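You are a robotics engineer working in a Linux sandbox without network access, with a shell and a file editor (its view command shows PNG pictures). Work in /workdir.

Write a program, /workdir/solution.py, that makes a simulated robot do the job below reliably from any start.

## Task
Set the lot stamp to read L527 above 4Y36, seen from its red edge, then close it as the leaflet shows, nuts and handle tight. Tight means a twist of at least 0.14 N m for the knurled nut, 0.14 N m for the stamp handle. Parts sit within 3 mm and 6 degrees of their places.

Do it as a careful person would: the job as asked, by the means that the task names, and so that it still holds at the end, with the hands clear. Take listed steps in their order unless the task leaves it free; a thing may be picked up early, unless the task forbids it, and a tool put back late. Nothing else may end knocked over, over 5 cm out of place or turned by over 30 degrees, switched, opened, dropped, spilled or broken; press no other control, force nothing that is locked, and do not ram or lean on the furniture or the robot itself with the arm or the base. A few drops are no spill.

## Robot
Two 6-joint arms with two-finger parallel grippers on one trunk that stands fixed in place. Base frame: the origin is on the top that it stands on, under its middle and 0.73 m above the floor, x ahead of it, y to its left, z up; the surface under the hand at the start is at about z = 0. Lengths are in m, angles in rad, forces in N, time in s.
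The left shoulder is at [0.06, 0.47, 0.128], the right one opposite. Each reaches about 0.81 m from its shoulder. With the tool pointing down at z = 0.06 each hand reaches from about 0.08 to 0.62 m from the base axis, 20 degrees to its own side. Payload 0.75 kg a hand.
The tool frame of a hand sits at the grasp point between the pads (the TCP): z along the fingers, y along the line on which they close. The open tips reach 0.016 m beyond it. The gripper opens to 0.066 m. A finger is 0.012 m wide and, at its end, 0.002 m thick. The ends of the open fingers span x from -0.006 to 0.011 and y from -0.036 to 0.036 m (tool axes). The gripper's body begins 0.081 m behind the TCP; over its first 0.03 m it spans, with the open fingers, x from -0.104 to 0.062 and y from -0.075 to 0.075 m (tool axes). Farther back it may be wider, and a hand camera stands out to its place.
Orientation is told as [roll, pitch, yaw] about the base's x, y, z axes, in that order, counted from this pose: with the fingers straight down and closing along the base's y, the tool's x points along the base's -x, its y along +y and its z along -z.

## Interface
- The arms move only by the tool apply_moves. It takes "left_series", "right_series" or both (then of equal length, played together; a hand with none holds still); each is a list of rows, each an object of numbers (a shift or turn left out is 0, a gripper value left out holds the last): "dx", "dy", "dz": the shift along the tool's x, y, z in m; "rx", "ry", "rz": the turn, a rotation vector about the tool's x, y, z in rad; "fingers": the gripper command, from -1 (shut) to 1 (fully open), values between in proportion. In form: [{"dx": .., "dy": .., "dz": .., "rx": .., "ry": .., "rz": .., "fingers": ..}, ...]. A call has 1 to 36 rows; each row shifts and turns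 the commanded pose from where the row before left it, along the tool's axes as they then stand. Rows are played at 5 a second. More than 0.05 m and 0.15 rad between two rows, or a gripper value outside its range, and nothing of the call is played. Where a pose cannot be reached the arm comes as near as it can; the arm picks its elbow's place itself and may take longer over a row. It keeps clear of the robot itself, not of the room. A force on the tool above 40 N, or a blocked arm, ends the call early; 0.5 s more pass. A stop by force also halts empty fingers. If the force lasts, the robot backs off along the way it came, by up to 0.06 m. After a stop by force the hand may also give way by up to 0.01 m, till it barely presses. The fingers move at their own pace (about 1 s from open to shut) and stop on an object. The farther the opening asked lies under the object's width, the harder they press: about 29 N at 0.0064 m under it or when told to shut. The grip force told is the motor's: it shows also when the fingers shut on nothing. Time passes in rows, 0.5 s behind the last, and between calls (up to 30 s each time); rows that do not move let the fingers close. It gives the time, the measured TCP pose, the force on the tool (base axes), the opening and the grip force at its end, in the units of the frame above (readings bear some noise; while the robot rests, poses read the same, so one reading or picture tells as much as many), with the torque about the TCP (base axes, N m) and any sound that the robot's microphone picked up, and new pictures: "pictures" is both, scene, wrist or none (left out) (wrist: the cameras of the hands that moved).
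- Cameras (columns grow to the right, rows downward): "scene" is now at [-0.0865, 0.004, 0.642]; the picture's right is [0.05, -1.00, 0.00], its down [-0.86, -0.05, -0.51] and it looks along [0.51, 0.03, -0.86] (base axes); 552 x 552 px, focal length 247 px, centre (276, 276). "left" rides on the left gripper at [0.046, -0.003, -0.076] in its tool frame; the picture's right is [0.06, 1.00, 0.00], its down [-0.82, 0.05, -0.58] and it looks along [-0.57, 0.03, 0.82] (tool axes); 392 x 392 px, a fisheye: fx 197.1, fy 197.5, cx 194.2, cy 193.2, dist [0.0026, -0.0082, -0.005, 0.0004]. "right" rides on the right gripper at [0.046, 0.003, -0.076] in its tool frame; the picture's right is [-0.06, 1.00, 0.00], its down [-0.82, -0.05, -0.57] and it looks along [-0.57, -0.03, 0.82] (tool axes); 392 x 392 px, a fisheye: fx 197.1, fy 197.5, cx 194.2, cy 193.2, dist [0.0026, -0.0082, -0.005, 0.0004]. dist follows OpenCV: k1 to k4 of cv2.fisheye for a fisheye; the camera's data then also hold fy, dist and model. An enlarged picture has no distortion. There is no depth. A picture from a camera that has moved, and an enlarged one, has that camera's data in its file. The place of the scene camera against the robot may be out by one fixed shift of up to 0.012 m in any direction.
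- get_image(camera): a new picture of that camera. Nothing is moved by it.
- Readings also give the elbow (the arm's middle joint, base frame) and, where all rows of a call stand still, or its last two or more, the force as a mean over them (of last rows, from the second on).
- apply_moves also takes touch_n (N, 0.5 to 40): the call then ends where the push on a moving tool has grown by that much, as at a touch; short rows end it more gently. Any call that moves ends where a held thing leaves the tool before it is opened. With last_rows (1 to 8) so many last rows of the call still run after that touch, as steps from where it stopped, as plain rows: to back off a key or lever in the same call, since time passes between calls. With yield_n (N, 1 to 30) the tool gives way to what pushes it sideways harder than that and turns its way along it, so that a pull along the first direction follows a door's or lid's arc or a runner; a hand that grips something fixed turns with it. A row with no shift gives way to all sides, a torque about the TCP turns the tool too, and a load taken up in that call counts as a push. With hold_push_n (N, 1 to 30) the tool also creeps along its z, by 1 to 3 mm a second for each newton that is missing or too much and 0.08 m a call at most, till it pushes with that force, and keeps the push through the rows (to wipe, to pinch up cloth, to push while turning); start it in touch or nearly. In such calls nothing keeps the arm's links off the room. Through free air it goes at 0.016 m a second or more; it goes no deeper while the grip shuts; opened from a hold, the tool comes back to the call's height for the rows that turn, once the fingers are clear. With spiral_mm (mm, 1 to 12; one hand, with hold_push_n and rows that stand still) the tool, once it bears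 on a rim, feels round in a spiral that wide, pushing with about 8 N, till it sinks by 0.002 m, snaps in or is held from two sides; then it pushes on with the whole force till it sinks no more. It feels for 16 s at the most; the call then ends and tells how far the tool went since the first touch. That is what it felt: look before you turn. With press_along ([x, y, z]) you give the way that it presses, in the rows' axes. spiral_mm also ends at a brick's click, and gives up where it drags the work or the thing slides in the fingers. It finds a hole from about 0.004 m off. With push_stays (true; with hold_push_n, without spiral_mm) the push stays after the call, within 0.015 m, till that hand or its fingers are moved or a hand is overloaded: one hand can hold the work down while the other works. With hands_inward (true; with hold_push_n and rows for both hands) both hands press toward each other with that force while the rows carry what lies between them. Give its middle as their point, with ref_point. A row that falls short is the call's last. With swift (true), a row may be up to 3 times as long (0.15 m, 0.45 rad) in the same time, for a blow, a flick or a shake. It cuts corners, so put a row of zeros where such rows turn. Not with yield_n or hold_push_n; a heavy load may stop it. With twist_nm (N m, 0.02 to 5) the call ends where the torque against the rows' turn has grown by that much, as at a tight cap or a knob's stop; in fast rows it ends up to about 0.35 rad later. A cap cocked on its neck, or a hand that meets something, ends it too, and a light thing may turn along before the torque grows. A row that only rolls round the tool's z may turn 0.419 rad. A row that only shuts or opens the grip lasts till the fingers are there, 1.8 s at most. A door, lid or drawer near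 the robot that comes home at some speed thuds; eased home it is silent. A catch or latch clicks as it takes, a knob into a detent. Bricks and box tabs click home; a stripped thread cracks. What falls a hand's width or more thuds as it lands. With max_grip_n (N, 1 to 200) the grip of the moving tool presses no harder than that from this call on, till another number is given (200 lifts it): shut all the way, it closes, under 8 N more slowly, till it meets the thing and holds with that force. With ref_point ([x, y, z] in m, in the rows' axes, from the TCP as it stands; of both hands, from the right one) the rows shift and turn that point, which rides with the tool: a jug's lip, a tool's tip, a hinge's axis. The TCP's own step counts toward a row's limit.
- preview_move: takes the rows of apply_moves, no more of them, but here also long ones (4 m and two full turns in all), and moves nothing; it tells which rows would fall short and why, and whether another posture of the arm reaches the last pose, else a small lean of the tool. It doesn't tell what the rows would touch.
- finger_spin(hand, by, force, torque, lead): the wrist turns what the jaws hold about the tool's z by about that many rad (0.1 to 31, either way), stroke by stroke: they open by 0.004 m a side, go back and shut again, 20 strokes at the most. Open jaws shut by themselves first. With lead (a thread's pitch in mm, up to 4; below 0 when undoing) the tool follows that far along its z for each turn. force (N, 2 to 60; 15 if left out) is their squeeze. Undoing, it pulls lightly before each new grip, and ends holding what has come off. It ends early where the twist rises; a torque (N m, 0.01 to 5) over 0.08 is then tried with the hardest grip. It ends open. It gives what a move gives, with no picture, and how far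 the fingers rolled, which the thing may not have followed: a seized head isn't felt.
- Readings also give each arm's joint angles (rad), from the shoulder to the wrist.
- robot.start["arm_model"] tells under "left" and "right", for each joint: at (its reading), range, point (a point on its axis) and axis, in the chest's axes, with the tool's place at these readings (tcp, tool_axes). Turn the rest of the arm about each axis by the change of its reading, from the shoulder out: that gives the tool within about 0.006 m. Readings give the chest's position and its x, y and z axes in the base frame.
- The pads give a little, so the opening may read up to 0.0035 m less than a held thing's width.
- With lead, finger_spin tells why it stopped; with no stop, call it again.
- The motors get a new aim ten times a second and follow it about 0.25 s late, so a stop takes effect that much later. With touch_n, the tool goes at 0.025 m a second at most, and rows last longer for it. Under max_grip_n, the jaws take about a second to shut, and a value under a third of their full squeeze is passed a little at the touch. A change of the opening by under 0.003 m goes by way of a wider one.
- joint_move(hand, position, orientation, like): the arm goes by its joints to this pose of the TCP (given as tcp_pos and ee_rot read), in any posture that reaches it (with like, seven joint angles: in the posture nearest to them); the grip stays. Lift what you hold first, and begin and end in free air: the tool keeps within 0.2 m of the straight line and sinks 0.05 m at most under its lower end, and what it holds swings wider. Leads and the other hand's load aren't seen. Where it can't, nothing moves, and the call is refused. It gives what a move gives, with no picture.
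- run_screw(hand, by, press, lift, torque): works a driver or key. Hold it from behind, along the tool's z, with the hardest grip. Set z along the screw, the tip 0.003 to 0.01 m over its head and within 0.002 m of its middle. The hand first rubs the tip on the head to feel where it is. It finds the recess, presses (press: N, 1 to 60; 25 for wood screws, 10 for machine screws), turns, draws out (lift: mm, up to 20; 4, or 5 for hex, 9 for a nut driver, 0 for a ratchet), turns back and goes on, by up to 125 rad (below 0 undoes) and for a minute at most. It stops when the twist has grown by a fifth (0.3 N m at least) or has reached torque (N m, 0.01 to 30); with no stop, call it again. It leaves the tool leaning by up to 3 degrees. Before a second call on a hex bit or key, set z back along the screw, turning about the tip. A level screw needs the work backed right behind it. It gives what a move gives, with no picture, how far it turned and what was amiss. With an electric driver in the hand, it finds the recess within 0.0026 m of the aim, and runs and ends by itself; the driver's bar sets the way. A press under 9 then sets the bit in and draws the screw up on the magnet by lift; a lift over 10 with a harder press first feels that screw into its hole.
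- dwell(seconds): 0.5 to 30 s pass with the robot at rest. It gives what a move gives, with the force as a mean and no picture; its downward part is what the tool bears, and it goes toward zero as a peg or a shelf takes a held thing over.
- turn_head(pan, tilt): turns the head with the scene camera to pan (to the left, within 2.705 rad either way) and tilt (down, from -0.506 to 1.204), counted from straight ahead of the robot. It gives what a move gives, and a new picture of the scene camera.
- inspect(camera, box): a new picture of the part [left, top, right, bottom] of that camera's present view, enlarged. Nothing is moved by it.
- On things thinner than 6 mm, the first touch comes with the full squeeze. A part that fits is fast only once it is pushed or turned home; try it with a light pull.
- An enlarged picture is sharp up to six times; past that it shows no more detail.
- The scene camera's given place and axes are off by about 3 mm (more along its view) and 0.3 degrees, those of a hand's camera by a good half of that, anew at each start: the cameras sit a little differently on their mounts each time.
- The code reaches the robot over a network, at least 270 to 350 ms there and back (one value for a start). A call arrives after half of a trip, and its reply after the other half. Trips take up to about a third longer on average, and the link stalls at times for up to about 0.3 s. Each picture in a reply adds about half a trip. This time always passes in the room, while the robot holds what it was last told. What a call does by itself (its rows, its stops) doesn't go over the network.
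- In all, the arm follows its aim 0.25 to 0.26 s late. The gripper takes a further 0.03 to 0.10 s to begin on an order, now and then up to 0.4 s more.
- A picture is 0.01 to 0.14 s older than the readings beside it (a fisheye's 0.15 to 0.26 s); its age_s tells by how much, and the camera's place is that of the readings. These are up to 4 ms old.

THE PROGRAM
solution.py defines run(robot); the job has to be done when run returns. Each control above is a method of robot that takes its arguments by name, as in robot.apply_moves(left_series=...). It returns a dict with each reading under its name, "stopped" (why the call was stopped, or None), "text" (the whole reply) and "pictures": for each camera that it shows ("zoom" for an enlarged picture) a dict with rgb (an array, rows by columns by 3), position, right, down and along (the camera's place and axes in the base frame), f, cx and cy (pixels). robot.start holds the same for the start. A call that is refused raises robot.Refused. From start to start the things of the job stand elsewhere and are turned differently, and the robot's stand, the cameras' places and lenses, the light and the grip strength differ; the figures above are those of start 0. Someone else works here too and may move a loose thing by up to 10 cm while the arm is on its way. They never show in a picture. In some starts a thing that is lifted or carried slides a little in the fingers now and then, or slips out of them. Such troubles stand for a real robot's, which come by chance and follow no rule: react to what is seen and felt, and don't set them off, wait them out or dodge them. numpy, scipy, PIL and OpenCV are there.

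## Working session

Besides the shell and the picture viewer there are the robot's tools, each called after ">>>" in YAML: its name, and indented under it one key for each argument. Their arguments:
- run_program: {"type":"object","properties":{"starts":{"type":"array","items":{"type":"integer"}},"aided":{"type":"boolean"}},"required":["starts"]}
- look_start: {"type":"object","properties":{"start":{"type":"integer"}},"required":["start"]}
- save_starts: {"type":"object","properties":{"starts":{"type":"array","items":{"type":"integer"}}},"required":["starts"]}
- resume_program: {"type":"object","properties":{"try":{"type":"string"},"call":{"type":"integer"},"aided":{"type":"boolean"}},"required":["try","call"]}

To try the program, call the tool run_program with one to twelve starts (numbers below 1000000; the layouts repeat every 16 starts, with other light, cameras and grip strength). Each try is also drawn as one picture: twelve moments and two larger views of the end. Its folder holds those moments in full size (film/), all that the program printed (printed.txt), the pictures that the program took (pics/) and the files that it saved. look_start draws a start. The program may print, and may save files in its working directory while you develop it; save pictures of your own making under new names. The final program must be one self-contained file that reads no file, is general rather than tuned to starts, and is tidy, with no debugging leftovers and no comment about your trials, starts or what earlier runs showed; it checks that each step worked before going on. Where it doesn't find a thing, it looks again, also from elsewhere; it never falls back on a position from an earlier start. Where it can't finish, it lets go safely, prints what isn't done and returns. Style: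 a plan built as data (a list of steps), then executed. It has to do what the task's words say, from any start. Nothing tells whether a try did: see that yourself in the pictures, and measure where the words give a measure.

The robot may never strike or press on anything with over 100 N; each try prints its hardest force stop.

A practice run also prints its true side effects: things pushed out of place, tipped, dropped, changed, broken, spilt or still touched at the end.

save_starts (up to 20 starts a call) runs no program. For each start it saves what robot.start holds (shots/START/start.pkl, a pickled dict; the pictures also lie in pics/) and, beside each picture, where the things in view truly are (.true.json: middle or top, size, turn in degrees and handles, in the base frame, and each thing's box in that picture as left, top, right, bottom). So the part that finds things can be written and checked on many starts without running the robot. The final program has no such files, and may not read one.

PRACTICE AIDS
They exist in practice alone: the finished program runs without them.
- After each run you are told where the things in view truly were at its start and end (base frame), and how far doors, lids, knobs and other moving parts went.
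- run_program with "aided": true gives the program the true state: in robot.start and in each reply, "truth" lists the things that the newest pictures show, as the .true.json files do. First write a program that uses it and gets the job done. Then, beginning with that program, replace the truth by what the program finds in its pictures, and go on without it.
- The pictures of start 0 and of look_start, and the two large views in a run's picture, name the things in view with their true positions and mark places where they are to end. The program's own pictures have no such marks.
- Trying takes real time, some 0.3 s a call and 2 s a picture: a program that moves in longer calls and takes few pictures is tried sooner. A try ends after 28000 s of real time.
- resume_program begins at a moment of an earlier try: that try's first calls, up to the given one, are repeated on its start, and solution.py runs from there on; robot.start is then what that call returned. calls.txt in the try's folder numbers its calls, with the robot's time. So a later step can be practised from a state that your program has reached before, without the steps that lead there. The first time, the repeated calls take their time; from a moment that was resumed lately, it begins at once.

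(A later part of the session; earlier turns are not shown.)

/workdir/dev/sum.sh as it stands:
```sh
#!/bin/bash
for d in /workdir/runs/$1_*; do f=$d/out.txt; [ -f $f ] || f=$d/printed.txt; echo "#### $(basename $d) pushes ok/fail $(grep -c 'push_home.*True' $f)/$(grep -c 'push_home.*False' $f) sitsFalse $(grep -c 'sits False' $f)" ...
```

>>> run_program:
  starts: [144,145,146,147,148,149,150,151,152,153,154,155]
  aided: false

```text
start 144: the program ran to its end; ended at 2335 s after 1175 calls; force stops 0; side effects: none; picture: runs/023_start144/film.png
truly, at the start (base frame, m): stamp frame middle [0.296, -0.077, 0.024], turned -46.0 degrees; two type middle [0.38, 0.283, 0.022], turned -36.0 degrees; three type middle [0.331, 0.077, 0.014], turned -153.0 degrees; four type middle [0.192, 0.238, 0.022], turned 20.0 degrees; five type middle [0.221, 0.457, 0.014], turned -58.0 degrees; six type middle [0.288, 0.16, 0.022], turned 75.0 degrees; seven type middle [0.284, 0.052, 0.014], turned -70.0 degrees; letter l type middle [0.46, 0.361, 0.022], turned -149.0 degrees; letter y type middle [0.463, 0.265, 0.022], turned -67.0 degrees; stamp back plate middle [0.369, -0.259, 0.024], turned -139.0 degrees; knurled nut middle [0.398, -0.474, 0.015], turned -42.0 degrees; knurled nut middle [0.412, -0.382, 0.015], turned 157.0 degrees; stamp handle middle [0.43, -0.057, 0.029], turned 72.0 degrees; nine type middle [0.333, 0.185, 0.022], turned -90.0 degrees; eight type middle [0.333, 0.245, 0.022], turned -90.0 degrees; lot stamp parts board middle [0.333, 0.275, 0.007], turned -90.0 degrees
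truly, at the end (base frame, m): stamp frame middle [0.299, -0.073, 0.024], turned -46.0 degrees; two type middle [0.324, -0.065, 0.015], turned -46.0 degrees; three type middle [0.293, -0.095, 0.015], turned -46.0 degrees; four type middle [0.261, -0.062, 0.015], turned -46.0 degrees; five type middle [0.308, -0.048, 0.015], turned -46.0 degrees; six type middle [0.309, -0.111, 0.015], turned -46.0 degrees; seven type middle [0.34, -0.081, 0.015], turned -46.0 degrees; letter y type middle [0.277, -0.078, 0.015], turned -46.0 degrees; stamp back plate middle [0.301, -0.072, 0.045], turned -46.0 degrees; knurled nut middle [0.344, -0.116, 0.041], turned 165.0 degrees; knurled nut middle [0.257, -0.027, 0.041], turned 146.0 degrees; stamp handle middle [0.301, -0.073, 0.078], turned 86.0 degrees; lot stamp parts board middle [0.311, -0.353, 0.004], turned -91.0 degrees; letter m type middle [0.248, 0.305, 0.022], turned -90.0 degrees; blue jersey middle [0.091, -0.84, 0.022], its own corners (two of the hem, then the upper outer ends) [[0.141, -0.817, 0.003], [0.087, -0.846, 0.002], [0.059, -0.778, 0.001], [0.135, -0.955, 0.002]], the middle of its top edge [0.046, -0.875, 0.002], 22% lying open; lot stamp parts board middle [0.333, 0.275, 0.007], turned -90.0 degrees

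start 145: the program ran to its end; ended at 1993 s after 1049 calls; force stops 0; side effects: none; picture: runs/023_start145/film.png
truly, at the start (base frame, m): stamp frame middle [0.175, -0.047, 0.024], turned 52.0 degrees; two type middle [0.455, 0.051, 0.014], turned -44.0 degrees; three type middle [0.186, 0.293, 0.009], turned 165.0 degrees; four type middle [0.432, 0.368, 0.022], turned -9.0 degrees; five type middle [0.269, 0.399, 0.022], turned 156.0 degrees; six type middle [0.133, 0.196, 0.014], turned 14.0 degrees; seven type middle [0.52, 0.343, 0.022], turned -103.0 degrees; letter l type middle [0.286, 0.117, 0.014], turned 103.0 degrees; letter y type middle [0.206, 0.078, 0.014], turned 90.0 degrees; stamp back plate middle [0.218, -0.309, 0.023], turned -33.0 degrees; knurled nut middle [0.418, -0.33, 0.015], turned -75.0 degrees; knurled nut middle [0.476, -0.056, 0.007], turned -57.0 degrees; stamp handle middle [0.134, -0.182, 0.029], turned 89.0 degrees; nine type middle [0.383, 0.235, 0.022], turned -90.0 degrees; lot stamp parts board middle [0.383, -0.305, 0.004], turned -90.0 degrees; eight type middle [0.383, 0.295, 0.022], turned -90.0 degrees
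truly, at the end (base frame, m): stamp frame middle [0.175, -0.043, 0.024], turned 51.0 degrees; three type middle [0.199, -0.047, 0.015], turned 50.0 degrees; four type middle [0.169, -0.083, 0.015], turned 50.0 degrees; five type middle [0.15, -0.038, 0.015], turned 50.0 degrees; six type middle [0.213, -0.03, 0.015], turned 50.0 degrees; seven type middle [0.18, -0.002, 0.015], turned 50.0 degrees; letter l type middle [0.136, -0.056, 0.015], turned 50.0 degrees; letter y type middle [0.184, -0.065, 0.015], turned 51.0 degrees; stamp back plate middle [0.175, -0.042, 0.045], turned 50.0 degrees; knurled nut middle [0.214, 0.005, 0.041], turned -150.0 degrees; knurled nut middle [0.135, -0.09, 0.041], turned 76.0 degrees; stamp handle middle [0.175, -0.042, 0.078], turned 65.0 degrees; letter m type middle [0.298, 0.355, 0.022], turned -90.0 degrees; blue jersey middle [0.142, -0.79, 0.022], its own corners (two of the hem, then the upper outer ends) [[0.192, -0.767, 0.003], [0.138, -0.796, 0.002], [0.109, -0.728, 0.001], [0.185, -0.905, 0.002]], the middle of its top edge [0.096, -0.825, 0.002], 22% lying open; lot stamp parts board middle [0.383, 0.325, 0.007], turned -90.0 degrees; eight type middle [0.383, 0.295, 0.022], turned -90.0 degrees

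start 146: the program ran to its end; ended at 2247 s after 1109 calls; force stops 0; side effects: none; picture: runs/023_start146/film.png
truly, at the start (base frame, m): stamp frame middle [0.369, -0.019, 0.024], turned -92.0 degrees; two type middle [0.365, 0.517, 0.014], turned 99.0 degrees; three type middle [0.178, 0.244, 0.014], turned 2.0 degrees; four type middle [0.449, 0.048, 0.014], turned -114.0 degrees; five type middle [0.569, 0.325, 0.014], turned 89.0 degrees; six type middle [0.197, 0.182, 0.014], turned -82.0 degrees; seven type middle [0.1, 0.299, 0.014], turned -49.0 degrees; letter l type middle [0.419, 0.099, 0.014], turned 19.0 degrees; letter y type middle [0.675, 0.315, 0.014], turned -151.0 degrees; stamp back plate middle [0.287, -0.266, 0.024], turned -79.0 degrees; knurled nut middle [0.247, -0.131, 0.007], turned 116.0 degrees; knurled nut middle [0.429, -0.25, 0.015], turned 69.0 degrees; stamp handle middle [0.266, -0.507, 0.029], turned -129.0 degrees; lot stamp parts board middle [0.383, -0.305, 0.004], turned -90.0 degrees; nine type middle [0.383, 0.235, 0.022], turned -90.0 degrees; lot stamp leaflet middle [0.633, 0.01, 0.133], turned -90.0 degrees
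truly, at the end (base frame, m): stamp frame middle [0.37, -0.02, 0.024], turned -92.0 degrees; two type middle [0.393, -0.032, 0.015], turned -92.0 degrees; three type middle [0.349, -0.03, 0.015], turned -92.0 degrees; four type middle [0.351, 0.016, 0.015], turned -92.0 degrees; five type middle [0.394, -0.01, 0.015], turned -92.0 degrees; six type middle [0.348, -0.053, 0.015], turned -92.0 degrees; seven type middle [0.392, -0.055, 0.015], turned -92.0 degrees; letter l type middle [0.395, 0.013, 0.015], turned -92.0 degrees; stamp back plate middle [0.372, -0.019, 0.045], turned 88.0 degrees; knurled nut middle [0.374, 0.042, 0.042], turned -166.0 degrees; knurled nut middle [0.369, -0.082, 0.041], turned -58.0 degrees; stamp handle middle [0.372, -0.02, 0.078], turned 63.0 degrees; blue jersey middle [0.141, -0.79, 0.022], its own corners (two of the hem, then the upper outer ends) [[0.191, -0.767, 0.003], [0.137, -0.796, 0.002], [0.109, -0.728, 0.001], [0.185, -0.905, 0.002]], the middle of its top edge [0.096, -0.825, 0.002], 22% lying open; letter m type middle [0.298, 0.355, 0.022], turned -90.0 degrees; lot stamp parts board middle [0.383, 0.325, 0.007], turned -90.0 degrees; eight type middle [0.383, 0.295, 0.022], turned -90.0 degrees

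start 147: the program ran to its end; ended at 2231 s after 1069 calls; force stops 0; side effects: none; picture: runs/023_start147/film.png
truly, at the start (base frame, m): stamp frame middle [0.427, 0.097, 0.024], turned -61.0 degrees; two type middle [0.327, 0.214, 0.014], turned 140.0 degrees; three type middle [0.497, 0.364, 0.022], turned 125.0 degrees; four type middle [0.346, 0.42, 0.022], turned -110.0 degrees; five type middle [0.313, 0.577, 0.014], turned -23.0 degrees; six type middle [0.275, 0.543, 0.011], turned -173.0 degrees; seven type middle [0.508, 0.552, 0.014], turned -156.0 degrees; letter l type middle [0.441, 0.376, 0.022], turned -87.0 degrees; letter y type middle [0.27, 0.064, 0.014], turned 170.0 degrees; stamp back plate middle [0.447, -0.208, 0.024], turned 84.0 degrees; knurled nut middle [0.223, 0.008, 0.007], turned 169.0 degrees; knurled nut middle [0.124, -0.257, 0.007], turned 47.0 degrees; stamp handle middle [0.468, -0.396, 0.029], turned 65.0 degrees; nine type middle [0.383, 0.285, 0.022], turned -90.0 degrees; eight type middle [0.383, 0.345, 0.022], turned -90.0 degrees; lot stamp parts board middle [0.347, -0.192, 0.004], turned -81.0 degrees
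truly, at the end (base frame, m): stamp frame middle [0.428, 0.087, 0.024], turned -66.0 degrees; two type middle [0.454, 0.087, 0.015], turned -66.0 degrees; three type middle [0.414, 0.068, 0.015], turned -65.0 degrees; four type middle [0.396, 0.11, 0.015], turned -66.0 degrees; five type middle [0.445, 0.107, 0.015], turned -66.0 degrees; six type middle [0.424, 0.048, 0.015], turned -65.0 degrees; letter y type middle [0.405, 0.089, 0.015], turned -66.0 degrees; stamp back plate middle [0.429, 0.088, 0.045], turned -65.0 degrees; knurled nut middle [0.404, 0.145, 0.041], turned 96.0 degrees; knurled nut middle [0.455, 0.032, 0.041], turned 27.0 degrees; stamp handle middle [0.429, 0.088, 0.078], turned 60.0 degrees; letter m type middle [0.298, 0.405, 0.022], turned -90.0 degrees; blue jersey middle [0.142, -0.74, 0.022], its own corners (two of the hem, then the upper outer ends) [[0.192, -0.717, 0.003], [0.138, -0.746, 0.002], [0.109, -0.678, 0.001], [0.185, -0.855, 0.002]], the middle of its top edge [0.096, -0.775, 0.002], 22% lying open; lot stamp parts board middle [0.383, 0.375, 0.007], turned -90.0 degrees; eight type middle [0.383, 0.345, 0.022], turned -90.0 degrees; nine type middle [0.383, 0.285, 0.022], turned -90.0 degrees

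start 148: the program ran to its end; ended at 1936 s after 1005 calls; force stops 0; side effects: none; picture: runs/023_start148/film.png
truly, at the start (base frame, m): stamp frame middle [0.184, 0.011, 0.024], turned -29.0 degrees; two type middle [0.463, 0.14, 0.014], turned -59.0 degrees; three type middle [0.127, 0.247, 0.014], turned 114.0 degrees; four type middle [0.393, 0.458, 0.022], turned 29.0 degrees; five type middle [0.512, 0.38, 0.022], turned -151.0 degrees; six type middle [0.19, 0.204, 0.014], turned -73.0 degrees; seven type middle [0.41, 0.149, 0.014], turned 129.0 degrees; letter l type middle [0.33, 0.157, 0.014], turned 75.0 degrees; letter y type middle [0.437, 0.491, 0.014], turned 81.0 degrees; stamp back plate middle [0.244, -0.217, 0.024], turned 99.0 degrees; knurled nut middle [0.466, -0.287, 0.015], turned -110.0 degrees; knurled nut middle [0.411, 0.083, 0.007], turned -35.0 degrees; stamp handle middle [0.407, -0.446, 0.037], turned 12.0 degrees; nine type middle [0.383, 0.235, 0.022], turned -90.0 degrees; eight type middle [0.383, 0.295, 0.022], turned -90.0 degrees; letter m type middle [0.298, 0.355, 0.022], turned -90.0 degrees
truly, at the end (base frame, m): stamp frame middle [0.186, 0.014, 0.024], turned -30.0 degrees; two type middle [0.208, 0.028, 0.015], turned -29.0 degrees; three type middle [0.186, -0.01, 0.015], turned -30.0 degrees; four type middle [0.146, 0.012, 0.015], turned -29.0 degrees; six type middle [0.206, -0.022, 0.015], turned -30.0 degrees; seven type middle [0.228, 0.016, 0.015], turned -30.0 degrees; letter l type middle [0.168, 0.05, 0.015], turned -30.0 degrees; letter y type middle [0.166, 0.001, 0.015], turned -29.0 degrees; stamp back plate middle [0.187, 0.016, 0.045], turned 150.0 degrees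; knurled nut middle [0.241, -0.016, 0.041], turned -145.0 degrees; knurled nut middle [0.133, 0.046, 0.041], turned -87.0 degrees; stamp handle middle [0.187, 0.016, 0.078], turned 73.0 degrees; blue jersey middle [0.142, -0.79, 0.022], its own corners (two of the hem, then the upper outer ends) [[0.192, -0.767, 0.003], [0.138, -0.796, 0.002], [0.109, -0.728, 0.001], [0.185, -0.905, 0.002]], the middle of its top edge [0.096, -0.825, 0.002], 22% lying open; letter m type middle [0.298, 0.355, 0.022], turned -90.0 degrees; lot stamp parts board middle [0.37, -0.341, 0.004], turned -92.0 degrees; lot stamp parts board middle [0.383, 0.325, 0.007], turned -90.0 degrees

start 149: the program ran to its end; ended at 2354 s after 1255 calls; force stops 0; side effects: none; picture: runs/023_start149/film.png
truly, at the start (base frame, m): stamp frame middle [0.159, -0.067, 0.024], turned -29.0 degrees; two type middle [0.382, 0.361, 0.022], turned -64.0 degrees; three type middle [0.411, 0.49, 0.014], turned 97.0 degrees; four type middle [0.359, 0.408, 0.022], turned 176.0 degrees; five type middle [0.107, 0.141, 0.014], turned 77.0 degrees; six type middle [0.308, 0.492, 0.014], turned -32.0 degrees; seven type middle [0.217, 0.254, 0.022], turned 15.0 degrees; letter l type middle [0.453, 0.441, 0.014], turned 42.0 degrees; letter y type middle [0.406, 0.076, 0.014], turned 141.0 degrees; stamp back plate middle [0.227, -0.272, 0.024], turned -94.0 degrees; knurled nut middle [0.397, -0.075, 0.007], turned -170.0 degrees; knurled nut middle [0.435, -0.032, 0.007], turned -115.0 degrees; stamp handle middle [0.382, -0.402, 0.037], turned 102.0 degrees; nine type middle [0.333, 0.185, 0.022], turned -90.0 degrees; eight type middle [0.333, 0.245, 0.022], turned -90.0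 degrees; lot stamp parts board middle [0.329, -0.38, 0.004], turned -89.0 degrees
truly, at the end (base frame, m): stamp frame middle [0.159, -0.064, 0.024], turned -29.0 degrees; two type middle [0.181, -0.05, 0.015], turned -29.0 degrees; three type middle [0.159, -0.087, 0.015], turned -29.0 degrees; four type middle [0.119, -0.066, 0.015], turned -29.0 degrees; six type middle [0.179, -0.098, 0.015], turned -29.0 degrees; seven type middle [0.201, -0.061, 0.015], turned -29.0 degrees; letter l type middle [0.141, -0.027, 0.015], turned -29.0 degrees; letter y type middle [0.139, -0.077, 0.015], turned -29.0 degrees; stamp back plate middle [0.16, -0.062, 0.045], turned -29.0 degrees; knurled nut middle [0.106, -0.033, 0.041], turned 132.0 degrees; knurled nut middle [0.214, -0.093, 0.041], turned 165.0 degrees; stamp handle middle [0.16, -0.062, 0.078], turned 174.0 degrees; lot stamp parts board middle [0.329, -0.38, 0.004], turned -89.0 degrees; letter m type middle [0.248, 0.305, 0.022], turned -90.0 degrees; blue jersey middle [0.091, -0.84, 0.022], its own corners (two of the hem, then the upper outer ends) [[0.141, -0.817, 0.003], [0.087, -0.846, 0.002], [0.059, -0.778, 0.001], [0.135, -0.955, 0.002]], the middle of its top edge [0.046, -0.875, 0.002], 22% lying open; lot stamp parts board middle [0.333, 0.275, 0.007], turned -90.0 degrees

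start 150: the program ran to its end; ended at 2430 s after 1237 calls; force stops 0; side effects: none; picture: runs/023_start150/film.png
truly, at the start (base frame, m): stamp frame middle [0.36, -0.074, 0.024], turned -91.0 degrees; two type middle [0.204, 0.452, 0.022], turned 52.0 degrees; three type middle [0.452, 0.061, 0.014], turned -116.0 degrees; four type middle [0.526, 0.474, 0.014], turned 76.0 degrees; five type middle [0.321, 0.072, 0.014], turned -50.0 degrees; six type middle [0.089, 0.251, 0.014], turned 30.0 degrees; seven type middle [0.397, 0.062, 0.014], turned -157.0 degrees; letter l type middle [0.449, 0.378, 0.022], turned -79.0 degrees; letter y type middle [0.551, 0.399, 0.014], turned 173.0 degrees; stamp back plate middle [0.336, -0.417, 0.024], turned 116.0 degrees; knurled nut middle [0.179, -0.243, 0.015], turned 66.0 degrees; knurled nut middle [0.452, -0.264, 0.015], turned 119.0 degrees; stamp handle middle [0.113, -0.136, 0.029], turned 42.0 degrees; nine type middle [0.333, 0.235, 0.022], turned -90.0 degrees; eight type middle [0.333, 0.295, 0.022], turned -90.0 degrees; lot stamp parts board middle [0.333, 0.325, 0.007], turned -90.0 degrees
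truly, at the end (base frame, m): stamp frame middle [0.362, -0.07, 0.024], turned -95.0 degrees; two type middle [0.384, -0.084, 0.015], turned -95.0 degrees; three type middle [0.341, -0.08, 0.015], turned -95.0 degrees; five type middle [0.387, -0.06, 0.015], turned -95.0 degrees; seven type middle [0.383, -0.106, 0.015], turned -95.0 degrees; letter l type middle [0.388, -0.037, 0.015], turned -94.0 degrees; stamp back plate middle [0.364, -0.07, 0.045], turned 85.0 degrees; knurled nut middle [0.359, -0.132, 0.041], turned -28.0 degrees; knurled nut middle [0.369, -0.009, 0.041], turned -98.0 degrees; stamp handle middle [0.364, -0.07, 0.078], turned -7.0 degrees; letter m type middle [0.248, 0.355, 0.022], turned -90.0 degrees; blue jersey middle [0.091, -0.79, 0.022], its own corners (two of the hem, then the upper outer ends) [[0.141, -0.767, 0.003], [0.087, -0.796, 0.002], [0.059, -0.728, 0.001], [0.135, -0.905, 0.002]], the middle of its top edge [0.046, -0.825, 0.002], 22% lying open; lot stamp parts board middle [0.333, 0.325, 0.007], turned -90.0 degrees; lot stamp parts board middle [0.309, -0.316, 0.004], turned -94.0 degrees; eight type middle [0.333, 0.295, 0.022], turned -90.0 degrees

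start 151: the program ran to its end; ended at 2329 s after 1190 calls; force stops 0; side effects: none; picture: runs/023_start151/film.png
truly, at the start (base frame, m): stamp frame middle [0.196, -0.01, 0.024], turned -10.0 degrees; two type middle [0.54, 0.341, 0.014], turned -112.0 degrees; three type middle [0.303, 0.246, 0.022], turned 179.0 degrees; four type middle [0.452, 0.303, 0.022], turned 178.0 degrees; five type middle [0.083, 0.262, 0.014], turned -117.0 degrees; six type middle [0.239, 0.209, 0.014], turned 176.0 degrees; seven type middle [0.491, 0.305, 0.014], turned 122.0 degrees; letter l type middle [0.247, 0.53, 0.014], turned -28.0 degrees; letter y type middle [0.288, 0.589, 0.014], turned 87.0 degrees; stamp back plate middle [0.388, -0.093, 0.021], turned -179.0 degrees; knurled nut middle [0.39, 0.103, 0.007], turned -128.0 degrees; knurled nut middle [0.131, -0.185, 0.007], turned -178.0 degrees; stamp handle middle [0.351, -0.286, 0.037], turned -73.0 degrees; nine type middle [0.333, 0.285, 0.022], turned -90.0 degrees; eight type middle [0.333, 0.345, 0.022], turned -90.0 degrees; lot stamp leaflet middle [0.583, 0.06, 0.133], turned -90.0 degrees
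truly, at the end (base frame, m): stamp frame middle [0.195, -0.006, 0.024], turned -16.0 degrees; two type middle [0.212, 0.013, 0.015], turned -16.0 degrees; three type middle [0.201, -0.029, 0.015], turned -16.0 degrees; four type middle [0.157, -0.016, 0.015], turned -16.0 degrees; six type middle [0.222, -0.035, 0.015], turned -16.0 degrees; seven type middle [0.235, 0.007, 0.015], turned -16.0 degrees; letter l type middle [0.168, 0.026, 0.015], turned -16.0 degrees; letter y type middle [0.178, -0.022, 0.015], turned -16.0 degrees; stamp back plate middle [0.195, -0.005, 0.045], turned 164.0 degrees; knurled nut middle [0.255, -0.021, 0.041], turned 46.0 degrees; knurled nut middle [0.136, 0.013, 0.041], turned 1.0 degrees; stamp handle middle [0.195, -0.005, 0.078], turned -43.0 degrees; letter m type middle [0.248, 0.405, 0.022], turned -90.0 degrees; blue jersey middle [0.091, -0.74, 0.022], its own corners (two of the hem, then the upper outer ends) [[0.141, -0.717, 0.003], [0.087, -0.746, 0.002], [0.059, -0.678, 0.001], [0.135, -0.855, 0.002]], the middle of its top edge [0.046, -0.775, 0.002], 22% lying open; lot stamp parts board middle [0.333, 0.375, 0.007], turned -90.0 degrees; eight type middle [0.333, 0.345, 0.022], turned -90.0 degrees

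start 152: the program ran to its end; ended at 2076 s after 1058 calls; force stops 0; side effects: none; picture: runs/023_start152/film.png
truly, at the start (base frame, m): stamp frame middle [0.172, -0.028, 0.024], turned -63.0 degrees; two type middle [0.333, -0.022, 0.014], turned 99.0 degrees; three type middle [0.42, 0.333, 0.022], turned -5.0 degrees; four type middle [0.103, 0.265, 0.014], turned 112.0 degrees; five type middle [0.246, 0.533, 0.014], turned -47.0 degrees; six type middle [0.299, 0.153, 0.014], turned -106.0 degrees; seven type middle [0.331, 0.233, 0.022], turned -23.0 degrees; letter l type middle [0.398, 0.089, 0.014], turned -63.0 degrees; letter y type middle [0.224, 0.417, 0.022], turned 171.0 degrees; stamp back plate middle [0.438, -0.286, 0.023], turned -24.0 degrees; knurled nut middle [0.281, -0.316, 0.015], turned 177.0 degrees; knurled nut middle [0.354, -0.189, 0.015], turned -139.0 degrees; stamp handle middle [0.298, -0.432, 0.037], turned -8.0 degrees; lot stamp leaflet middle [0.533, 0.01, 0.133], turned -90.0 degrees; nine type middle [0.283, 0.235, 0.022], turned -90.0 degrees; lot stamp parts board middle [0.283, -0.305, 0.004], turned -90.0 degrees
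truly, at the end (base frame, m): stamp frame middle [0.172, -0.026, 0.024], turned -64.0 degrees; two type middle [0.198, -0.026, 0.015], turned -64.0 degrees; three type middle [0.158, -0.045, 0.015], turned -64.0 degrees; six type middle [0.169, -0.066, 0.015], turned -64.0 degrees; seven type middle [0.208, -0.047, 0.015], turned -64.0 degrees; letter l type middle [0.178, 0.015, 0.015], turned -64.0 degrees; letter y type middle [0.149, -0.025, 0.015], turned -64.0 degrees; stamp back plate middle [0.173, -0.025, 0.045], turned 116.0 degrees; knurled nut middle [0.2, -0.081, 0.041], turned -177.0 degrees; knurled nut middle [0.146, 0.03, 0.041], turned -164.0 degrees; stamp handle middle [0.173, -0.025, 0.078], turned 78.0 degrees; letter m type middle [0.198, 0.355, 0.022], turned -90.0 degrees; lot stamp parts board middle [0.283, 0.325, 0.007], turned -90.0 degrees; eight type middle [0.283, 0.295, 0.022], turned -90.0 degrees; carton of grey buttons middle [0.597, -0.535, 0.495], turned -92.0 degrees; lot stamp parts board middle [0.283, -0.305, 0.004], turned -90.0 degrees

start 153: the program ran to its end; ended at 2387 s after 1214 calls; force stops 0; side effects: none; picture: runs/023_start153/film.png
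truly, at the start (base frame, m): stamp frame middle [0.217, 0.12, 0.024], turned -128.0 degrees; two type middle [0.466, 0.373, 0.022], turned 36.0 degrees; three type middle [0.384, 0.561, 0.014], turned -109.0 degrees; four type middle [0.372, 0.324, 0.022], turned -43.0 degrees; five type middle [0.397, 0.082, 0.014], turned -40.0 degrees; six type middle [0.366, 0.164, 0.014], turned -2.0 degrees; seven type middle [0.358, 0.203, 0.011], turned -180.0 degrees; letter l type middle [0.22, 0.274, 0.022], turned 136.0 degrees; letter y type middle [0.54, 0.416, 0.014], turned -98.0 degrees; stamp back plate middle [0.249, -0.368, 0.024], turned -141.0 degrees; knurled nut middle [0.213, -0.233, 0.015], turned 80.0 degrees; knurled nut middle [0.355, -0.063, 0.007], turned 92.0 degrees; stamp handle middle [0.254, -0.094, 0.029], turned -111.0 degrees; nine type middle [0.333, 0.285, 0.022], turned -90.0 degrees; eight type middle [0.333, 0.345, 0.022], turned -90.0 degrees; lot stamp parts board middle [0.322, -0.276, 0.004], turned -89.0 degrees
truly, at the end (base frame, m): stamp frame middle [0.217, 0.12, 0.024], turned -129.0 degrees; three type middle [0.195, 0.124, 0.015], turned -129.0 degrees; four type middle [0.224, 0.159, 0.015], turned -129.0 degrees; five type middle [0.244, 0.114, 0.015], turned -129.0 degrees; six type middle [0.181, 0.106, 0.015], turned -129.0 degrees; seven type middle [0.214, 0.078, 0.015], turned -129.0 degrees; letter l type middle [0.258, 0.132, 0.015], turned -129.0 degrees; letter y type middle [0.209, 0.142, 0.015], turned -129.0 degrees; stamp back plate middle [0.22, 0.119, 0.045], turned -129.0 degrees; knurled nut middle [0.18, 0.071, 0.041], turned 56.0 degrees; knurled nut middle [0.258, 0.167, 0.042], turned -170.0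 degrees; stamp handle middle [0.219, 0.119, 0.078], turned -27.0 degrees; letter m type middle [0.248, 0.405, 0.022], turned -90.0 degrees; blue jersey middle [0.092, -0.74, 0.022], its own corners (two of the hem, then the upper outer ends) [[0.142, -0.717, 0.003], [0.088, -0.746, 0.002], [0.059, -0.678, 0.001], [0.135, -0.855, 0.002]], the middle of its top edge [0.046, -0.775, 0.002], 22% lying open; lot stamp parts board middle [0.333, 0.375, 0.007], turned -90.0 degrees; eight type middle [0.333, 0.345, 0.022], turned -90.0 degrees

start 154: the program ran to its end; ended at 2212 s after 1109 calls; force stops 0; side effects: none; picture: runs/023_start154/film.png
truly, at the start (base frame, m): stamp frame middle [0.195, 0.037, 0.024], turned -27.0 degrees; two type middle [0.341, 0.136, 0.014], turned -155.0 degrees; three type middle [0.515, 0.352, 0.022], turned -111.0 degrees; four type middle [0.465, 0.117, 0.014], turned 125.0 degrees; five type middle [0.512, 0.198, 0.022], turned 100.0 degrees; six type middle [0.144, 0.273, 0.014], turned 73.0 degrees; seven type middle [0.319, 0.505, 0.009], turned 60.0 degrees; letter l type middle [0.207, 0.174, 0.014], turned -12.0 degrees; letter y type middle [0.34, -0.05, 0.014], turned 96.0 degrees; stamp back plate middle [0.395, -0.393, 0.024], turned -17.0 degrees; knurled nut middle [0.347, -0.197, 0.015], turned 177.0 degrees; knurled nut middle [0.438, 0.008, 0.007], turned 10.0 degrees; stamp handle middle [0.288, -0.129, 0.029], turned -177.0 degrees; nine type middle [0.383, 0.235, 0.022], turned -90.0 degrees; eight type middle [0.383, 0.295, 0.022], turned -90.0 degrees; lot stamp parts board middle [0.383, 0.325, 0.007], turned -90.0 degrees
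truly, at the end (base frame, m): stamp frame middle [0.195, 0.037, 0.024], turned -31.0 degrees; two type middle [0.217, 0.051, 0.015], turned -31.0 degrees; three type middle [0.195, 0.014, 0.015], turned -31.0 degrees; five type middle [0.197, 0.063, 0.015], turned -31.0 degrees; six type middle [0.214, 0.002, 0.015], turned -31.0 degrees; seven type middle [0.237, 0.039, 0.015], turned -31.0 degrees; letter l type middle [0.178, 0.075, 0.015], turned -31.0 degrees; letter y type middle [0.175, 0.026, 0.015], turned -31.0 degrees; stamp back plate middle [0.196, 0.039, 0.045], turned -31.0 degrees; knurled nut middle [0.249, 0.006, 0.041], turned 19.0 degrees; knurled nut middle [0.143, 0.07, 0.041], turned -99.0 degrees; stamp handle middle [0.196, 0.039, 0.078], turned -178.0 degrees; blue jersey middle [0.141, -0.79, 0.022], its own corners (two of the hem, then the upper outer ends) [[0.191, -0.767, 0.003], [0.137, -0.796, 0.002], [0.109, -0.728, 0.001], [0.185, -0.905, 0.002]], the middle of its top edge [0.096, -0.825, 0.002], 22% lying open; letter m type middle [0.298, 0.355, 0.022], turned -90.0 degrees; lot stamp parts board middle [0.36, -0.321, 0.004], turned -91.0 degrees; lot stamp parts board middle [0.383, 0.325, 0.007], turned -90.0 degrees

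start 155: the program ran to its end; ended at 2360 s after 1194 calls; force stops 0; side effects: none; picture: runs/023_start155/film.png
truly, at the start (base frame, m): stamp frame middle [0.187, 0.147, 0.024], turned 161.0 degrees; two type middle [0.309, 0.595, 0.014], turned -156.0 degrees; three type middle [0.347, 0.548, 0.009], turned -86.0 degrees; four type middle [0.204, 0.285, 0.014], turned -4.0 degrees; five type middle [0.509, 0.195, 0.014], turned 175.0 degrees; six type middle [0.502, 0.491, 0.022], turned -118.0 degrees; seven type middle [0.428, 0.32, 0.022], turned 90.0 degrees; letter l type middle [0.193, 0.441, 0.014], turned -90.0 degrees; letter y type middle [0.429, 0.205, 0.011], turned -39.0 degrees; stamp back plate middle [0.408, 0.051, 0.016], turned 129.0 degrees; knurled nut middle [0.243, -0.246, 0.015], turned 5.0 degrees; knurled nut middle [0.424, -0.096, 0.007], turned -168.0 degrees; stamp handle middle [0.484, -0.213, 0.037], turned -168.0 degrees; eight type middle [0.383, 0.345, 0.022], turned -90.0 degrees; nine type middle [0.383, 0.285, 0.022], turned -90.0 degrees; lot stamp parts board middle [0.383, 0.375, 0.007], turned -90.0 degrees
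truly, at the end (base frame, m): stamp frame middle [0.189, 0.146, 0.024], turned 160.0 degrees; two type middle [0.17, 0.128, 0.015], turned 160.0 degrees; three type middle [0.185, 0.168, 0.015], turned 160.0 degrees; four type middle [0.228, 0.153, 0.015], turned 160.0 degrees; six type middle [0.163, 0.176, 0.015], turned 160.0 degrees; seven type middle [0.149, 0.136, 0.015], turned 160.0 degrees; letter l type middle [0.214, 0.112, 0.015], turned 160.0 degrees; letter y type middle [0.207, 0.161, 0.015], turned 160.0 degrees; stamp back plate middle [0.189, 0.145, 0.045], turned 160.0 degrees; knurled nut middle [0.13, 0.165, 0.041], turned 169.0 degrees; knurled nut middle [0.247, 0.123, 0.041], turned 105.0 degrees; stamp handle middle [0.189, 0.145, 0.078], turned -158.0 degrees; letter m type middle [0.298, 0.405, 0.022], turned -90.0 degrees; blue jersey middle [0.141, -0.74, 0.022], its own corners (two of the hem, then the upper outer ends) [[0.191, -0.717, 0.003], [0.137, -0.746, 0.002], [0.109, -0.678, 0.001], [0.185, -0.855, 0.002]], the middle of its top edge [0.096, -0.775, 0.002], 22% lying open; lot stamp parts board middle [0.383, 0.375, 0.007], turned -90.0 degrees; eight type middle [0.383, 0.345, 0.022], turned -90.0 degrees
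```

```bash
cd /workdir; dev/sum.sh 023; for s in 146 153; do echo == $s; grep -E "^==|wind|unscrew" runs/023_start$s/out.txt | sed -n '/first nut nearly/,$p' | sed 's/ F\[[^]]*\]//' | cut -c1-210; done
```

```text
#### 023_start144 pushes ok/fail 12/0 sitsFalse 0
1169 The stamp is set and closed.
#### 023_start145 pushes ok/fail 12/0 sitsFalse 0
1043 The stamp is set and closed.
#### 023_start146 pushes ok/fail 12/1 sitsFalse 0
1103 The stamp is set and closed.
#### 023_start147 pushes ok/fail 12/0 sitsFalse 0
786 Could not ease the second nut and tighten the first: the fingers did not close on the nut.
1064 The stamp is set and closed.
#### 023_start148 pushes ok/fail 12/0 sitsFalse 0
999 The stamp is set and closed.
#### 023_start149 pushes ok/fail 12/0 sitsFalse 0
1249 The stamp is set and closed.
#### 023_start150 pushes ok/fail 12/0 sitsFalse 0
481 Could not set the 6: the type 6 sits badly in the fingers.
1231 The stamp is set and closed.
#### 023_start151 pushes ok/fail 12/0 sitsFalse 0
196 Could not set the 7: the type 7 sits badly in the fingers.
1184 The stamp is set and closed.
#### 023_start152 pushes ok/fail 12/0 sitsFalse 0
83 Could not set the L: the type L is not where it was.
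1052 The stamp is set and closed.
#### 023_start153 pushes ok/fail 12/0 sitsFalse 0
203 Could not set the 7: the type is not where it was.
456 Could not put on the back plate: the right arm stopped in row 10 (right hand): the held thing left the tool
1054 Could not screw the handle tight: the handle is not where it was.
1209 The stamp is set and closed.
#### 023_start154 pushes ok/fail 12/0 sitsFalse 0
1103 The stamp is set and closed.
#### 023_start155 pushes ok/fail 12/0 sitsFalse 0
1189 The stamp is set and closed.
== 146
== [504 t971] run the first nut nearly down cpu 68
   [566 t1091] wind False roll 2.60 left 5.17 z 40.7 o19.5 M0.01  M 3 -0 -1 7 1
   [580 t1126] wind False roll 2.60 left 4.35 z 39.2 o20.5 M0.04  M 1 6 3 3 4
   [595 t1162] wind False roll 2.60 left 3.52 z 38.4 o19.5 M0.06  M 4 -0 3 6 6
   [608 t1194] wind False roll 2.60 left 2.69 z 37.5 o20.8 M0.06  M 1 2 8 7 6
   [622 t1229] wind False roll 2.60 left 1.86 z 36.9 o19.5 M0.04  M -0 6 7 0 4
   [635 t1262] wind False roll 2.60 left 1.03 z 35.8 o20.8 M0.06  M 4 1 4 6 6
   [653 t1303] wind False roll 2.60 left 0.21 z 35.0 o19.5 M0.01  M 3 3 3 5 5 4 6 2 6 1
== [656 t1308] run the second nut down cpu 74
   [716 t1410] wind False roll 2.59 left 5.17 z 38.6 o19.5 M0.07  M -3 3 5 9 7
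   [728 t1442] wind False roll 2.60 left 4.35 z 37.6 o20.8 M0.04  M 3 4 8 2 4
   [743 t1478] wind False roll 2.59 left 3.52 z 36.8 o19.5 M0.07  M 1 0 3 6 7
   [756 t1512] wind False roll 2.60 left 2.69 z 35.9 o20.8 M0.08  M 0 2 7 8 8
   [769 t1545] wind False roll 2.60 left 1.87 z 35.4 o19.5 M0.04  M 5 -3 3 3 4
   [781 t1577] wind False roll 2.59 left 1.04 z 34.4 o20.8 M0.04  M 2 2 6 5 4
   [798 t1617] wind False roll 2.60 left 0.21 z 33.6 o19.5 M0.05  M 3 -1 5 9 -0 3 0 4 3 5
   [843 t1701] wind False roll 2.59 left -0.62 z 32.9 o19.5 M0.09  M 3 1 7 3 0 3 3 3 4 4 2 2 4 6 6 6 7 10 11 15 16 15 13 13 5 3 8 13 8 7 9 7 15 11 5 10 9
   [858 t1731] wind True roll -2.19 left -0.68 z 32.9 o20.5 M0.32  M -10 33 31 26 38 32
== [861 t1736] ease the second nut and tighten the first cpu 81
   [878 t1770] unscrew None roll -2.58 left -0.37 z 34.7 o32.0 M0.02  M 3 -29 -18 3 -12 -35 -36
   [907 t1829] wind True roll -1.79 left 0.08 z 35.4 o19.8 M0.33  M 24 22 26 24 25 23 28 26 27 29 30 30 27 27 28 32 32 33
== [910 t1834] tighten the second nut cpu 85
   [932 t1880] wind False roll -1.89 left -0.48 z 33.1 o20.5 M0.03  M 13 35 30 25 32 22 20 14 3
   [948 t1904] wind True roll -1.45 left -0.55 z 33.2 o20.5 M0.34  M -9 38 39 35 32 32 34
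== [951 t1910] tighten the first nut once more cpu 87
   [976 t1962] wind False roll -1.81 left -0.05 z 35.3 o20.5 M-0.02  M 39 34 32 30 29 28 29 26 24 21 18 12 -2
   [985 t1974] wind True roll -1.49 left -0.10 z 35.3 o19.8 M0.32  M 10 33 32
== [988 t1980] screw the handle tight cpu 89
   [1033 t2067] wind False roll 2.60 left 3.97 z 52.5 o36.3 M0.07  M 5 6 9 2 7
   [1047 t2102] wind False roll 2.59 left 2.93 z 51.6 o36.0 M0.06  M 8 5 7 11 6
   [1060 t2136] wind False roll 2.59 left 1.90 z 50.4 o36.3 M0.03  M 6 6 4 2 3
   [1073 t2170] wind False roll 2.60 left 0.86 z 49.4 o36.0 M0.03  M 5 1 9 6 3
   [1103 t2230] wind True roll 2.05 left -0.06 z 48.5 o36.3 M0.54  M 5 6 5 7 6 6 3 4 3 3 7 6 11 19 26 25 33 32 32 50 54
== 153
== [534 t977] run the first nut nearly down cpu 103
   [596 t1104] wind False roll 2.60 left 5.17 z 39.6 o19.4 M0.03  M -5 -1 6 1 3
   [611 t1140] wind False roll 2.60 left 4.35 z 38.7 o20.6 M0.01  M -0 6 1 1 1
   [623 t1172] wind False roll 2.60 left 3.52 z 37.9 o19.4 M-0.02  M 11 4 2 9 -2
   [636 t1205] wind False roll 2.59 left 2.69 z 37.1 o20.6 M0.04  M 4 6 3 8 4
   [649 t1238] wind False roll 2.60 left 1.86 z 36.2 o19.4 M0.04  M -2 -0 4 9 4
   [662 t1271] wind False roll 2.60 left 1.04 z 35.3 o20.6 M0.04  M 1 5 7 1 4
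   [681 t1314] wind False roll 2.56 left 0.22 z 34.5 o19.4 M0.00  M 4 6 9 10 11 13 0 6 2 7 0
== [684 t1320] run the second nut down cpu 110
   [737 t1413] wind False roll 2.60 left 5.17 z 39.7 o19.4 M-0.00  M 3 4 7 3 -0
   [751 t1448] wind False roll 2.60 left 4.34 z 38.8 o20.6 M0.04  M 3 3 6 2 4
   [766 t1484] wind False roll 2.60 left 3.52 z 38.2 o19.4 M0.03  M 7 0 4 3 3
   [779 t1516] wind False roll 2.60 left 2.69 z 37.1 o20.6 M0.03  M 2 1 1 4 3
   [794 t1552] wind False roll 2.60 left 1.86 z 36.5 o19.4 M0.05  M 5 1 6 4 5
   [808 t1586] wind False roll 2.60 left 1.04 z 35.6 o20.6 M0.05  M 2 3 5 6 5
   [828 t1630] wind False roll 2.60 left 0.21 z 34.9 o19.4 M0.04  M 3 3 2 4 5 7 4 4 5 4
   [878 t1722] wind False roll 2.59 left -0.62 z 34.0 o20.9 M0.08  M 3 6 7 10 10 7 4 16 10 6 10 15 12 11 6 7 8 9 4 6 6 6 14 20 8 6 12 13 10 8 8 8 10 10 13 11 9 12 9 8
   [894 t1753] wind True roll -2.22 left -0.68 z 33.9 o20.6 M0.24  M 43 35 35 28 16 26 27 24
== [897 t1759] ease the second nut and tighten the first cpu 118
   [914 t1790] unscrew None roll -2.54 left -0.37 z 34.1 o31.4 M0.03  M -4 4 -33 -5 -14 -19
   [930 t1828] wind False roll -2.28 left 0.17 z 34.6 o19.7 M0.38  M -2 38
   [944 t1849] wind False roll -1.74 left 0.08 z 34.2 o20.4 M0.02  M 30 34 29 26 13 18 11 2
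   [960 t1873] wind True roll -1.22 left -0.00 z 34.4 o20.6 M0.29  M 2 31 31 31 26 23 29 29
== [963 t1878] tighten the second nut cpu 122
   [991 t1926] wind False roll -1.02 left -0.62 z 34.4 o19.4 M0.04  M 16 8 7 14 36 33 35 35 29 25 8 23 22 22 22 15 8 4
   [1005 t1946] wind False roll -0.32 left -0.73 z 34.7 o19.7 M-0.07  M 28 24 28 20 20 19 8 -7
   [1014 t1959] wind True roll -0.14 left -0.76 z 34.7 o20.2 M0.32  M 33 32
== [1017 t1964] tighten the first nut once more cpu 124
   [1039 t2003] wind True roll -2.13 left -0.08 z 34.8 o20.4 M0.28  M 25 30 34 27 40 38 34 34 28 27 29 25 28
== [1042 t2008] screw the handle tight cpu 125
   [1142 t2215] wind False roll 2.60 left 3.97 z 53.0 o36.0 M0.07  M 7 8 7 6 7
   [1156 t2250] wind False roll 2.60 left 2.93 z 51.8 o36.0 M0.06  M 4 9 9 7 6
   [1168 t2282] wind False roll 2.60 left 1.90 z 51.0 o36.0 M0.04  M 6 6 11 8 4
   [1181 t2316] wind False roll 2.59 left 0.86 z 49.8 o36.0 M0.06  M 7 1 10 7 6
   [1209 t2373] wind True roll 1.77 left -0.01 z 49.0 o36.0 M0.63  M 5 9 8 3 10 5 8 7 6 5 9 16 27 29 27 29 28 33 57 63
```

View /workdir/runs/023_start146/film.png

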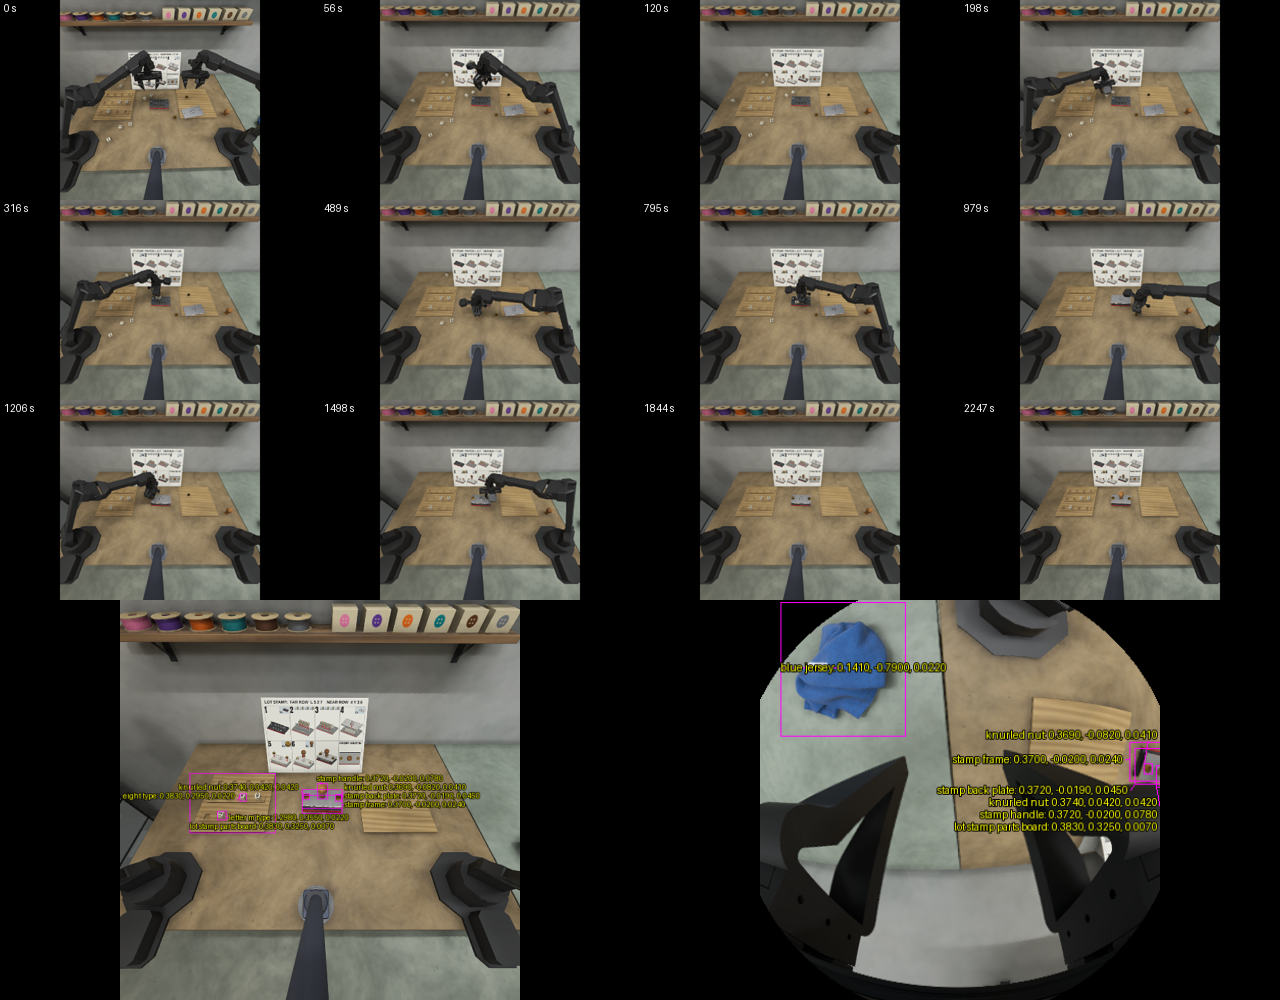

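```bash
cd /workdir; for d in runs/023_* runs/022_* runs/021_*; do echo -n "$(basename $d): "; awk '/^==/{t=$0; sub(/.*\] /,"",t); sub(/ cpu.*/,"",t); if(last!="")printf "%s | ", last; last=""} /wind (True|False)|unscrew None/{match($0,/left -?[0-9.]+/); l=substr($0,RSTART+5,RLENGTH-5); if($0~/unscrew/){m=$0; sub(/.* M /,"",m); printf "U[%s] ", m} else last=l} END{print last}' $d/out.txt; done; cd dev; python3 - <<'E'
import pickle
L=pickle.load(open('../runs/022_start132/log.pkl','rb'))
for n,k,r in L[::-1]:
    tr=r.get('truth')
    if tr:
        tr=tr['things'] if isinstance(tr,dict) else tr
        c=[t for t in tr if 'nut' in t['name']]
        if c: print(c);break
E
```

```text
023_start144: 0.21 | -0.44 | U[-11 -13 -12 -7 -4 -1] -0.44 | -1.01 | -0.59 | -0.03
023_start145: 0.21 | -0.40 | U[-13 -11 -7 -4 -6 -3] -0.41 | -0.52 | -0.29 | -0.06
023_start146: 0.21 | -0.68 | U[3 -29 -18 3 -12 -35 -36] 0.08 | -0.55 | -0.10 | -0.06
023_start147: 0.22 | -0.42 | U[-17 -18 -11 -4 -8 -4] -0.36 | -0.27 | -0.48 | -0.01
023_start148: 0.20 | -0.57 | U[3 -8 -11 -6 -0 1] -0.52 | -0.34 | -0.62 | -0.01
023_start149: 0.20 | -0.52 | U[-4 -1 -6 -10 2 1] -0.83 | -0.70 | -1.12 | -0.10
023_start150: 0.20 | -0.43 | U[-6 -4 -10 -6 -2 -10] -0.50 | -0.73 | -0.79 | -0.08
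023_start151: 0.20 | -0.47 | U[-8 -8 -9 -11 -3 -6] -0.80 | -1.16 | -1.19 | -0.08
023_start152: 0.23 | -0.42 | U[-18 -10 -10 -9 -6 -10] -0.61 | -0.53 | -0.94 | -0.01
023_start153: 0.22 | -0.68 | U[-4 4 -33 -5 -14 -19] -0.00 | -0.76 | -0.08 | -0.01
023_start154: 0.21 | -0.48 | U[-8 -14 -12 -9 -7 -8] -0.70 | -0.80 | -0.95 | -0.02
023_start155: 0.21 | -0.56 | U[1 -9 -6 1 -3 -8] -0.47 | -1.15 | -0.76 | -0.01
022_start128: 0.21 | -0.47 | U[-23 -19 -6 -6 -5 -10] -0.47 | -0.79 | -0.63 | -0.01
022_start129: 
022_start130: 0.21 | -0.38 | U[-16 -12 -9 -6 -5 -3] -0.36 | -0.15 | -0.47 | -0.06
022_start131: 0.21 | -0.27 | U[2 -1 -16 -7 -2 -5] -1.44 | 0.08 | -0.95 | -0.06
022_start132: 0.20 | -0.52 | U[-20 -17 -13 -5 -7 -8] -0.53 | -0.83 | -0.88 | -0.07
022_start133: 0.20 | 
022_start135: 
022_start136: 0.20 | -0.30 | U[-9 -7 -16 -12 -2 -5] -0.18 | -0.12 | -0.33 | -0.06
022_start138: 0.20 | -0.51 | U[-18 -7 -5 -9 -6 -5] -0.50 | -0.65 | -0.57 | -0.07
022_start139: 0.21 | -0.60 | U[-12 -17 -11 -1 -7 -8] -0.46 | -0.90 | -0.61 | -0.06
022_start140: 0.21 | -0.38 | U[-5 1 -8 -8 -1 -3] -0.40 | -0.09 | -0.37 | -0.00
022_start143: 0.21 | -0.21 | U[-8 9 -7 -2 -5 -7] -0.46 | -0.74 | -0.51 | 
021_start113: 0.20 | -0.39 | U[-28 -24 -5 -35 -23 -12 -7] -0.66 | -0.40 | -0.77 | -0.06 | 
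021_start114: 0.21 | -0.33 | U[-5 -15 -14 -7 -5 -9] -0.45 | -0.15 | -0.51 | -0.06 | 
021_start115: 0.21 | -0.40 | U[-12 -9 -3 -4 -11 -3] -0.43 | -1.16 | -0.68 | -0.03 | 
021_start117: 
021_start118: 0.21 | -0.42 | U[-19 -13 -11 -8 -8 -9] -0.42 | -0.23 | -0.48 | -0.07 | 
021_start121: 0.21 | -0.29 | U[-7 -1 -6 -4 -5 -5] -0.39 | -0.07 | -0.77 | -0.05 | 
021_start122: 
021_start123: 
021_start124: 
021_start125: 0.21 | -0.35 | U[-13 -11 -13 -2 -8 -6] -0.41 | -0.09 | -0.53 | -0.07 | 
021_start126: 0.21 | -0.69 | U[-30 -24 -7 -34 -7 -26 -12] -0.10 | -1.13 | -0.58 | -0.06 | 
021_start127: 0.21 | -0.20 | U[-12 -12 -0 -4 -6 -5] -0.61 | -0.69 | -0.81 | 0.14 | 
[{'name': 'knurled nut', 'centre': [0.24, -0.017, 0.041], 'size': [0.022, 0.022, 0.013], 'yaw': 34.0, 'tilt': 0, 'foot_top_z': [0.035, 0.048]}, {'name': 'knurled nut', 'centre': [0.132, 0.044, 0.041], 'size': [0.022, 0.022, 0.013], 'yaw': -77.0, 'tilt': 0, 'foot_top_z': [0.035, 0.048]}]
```

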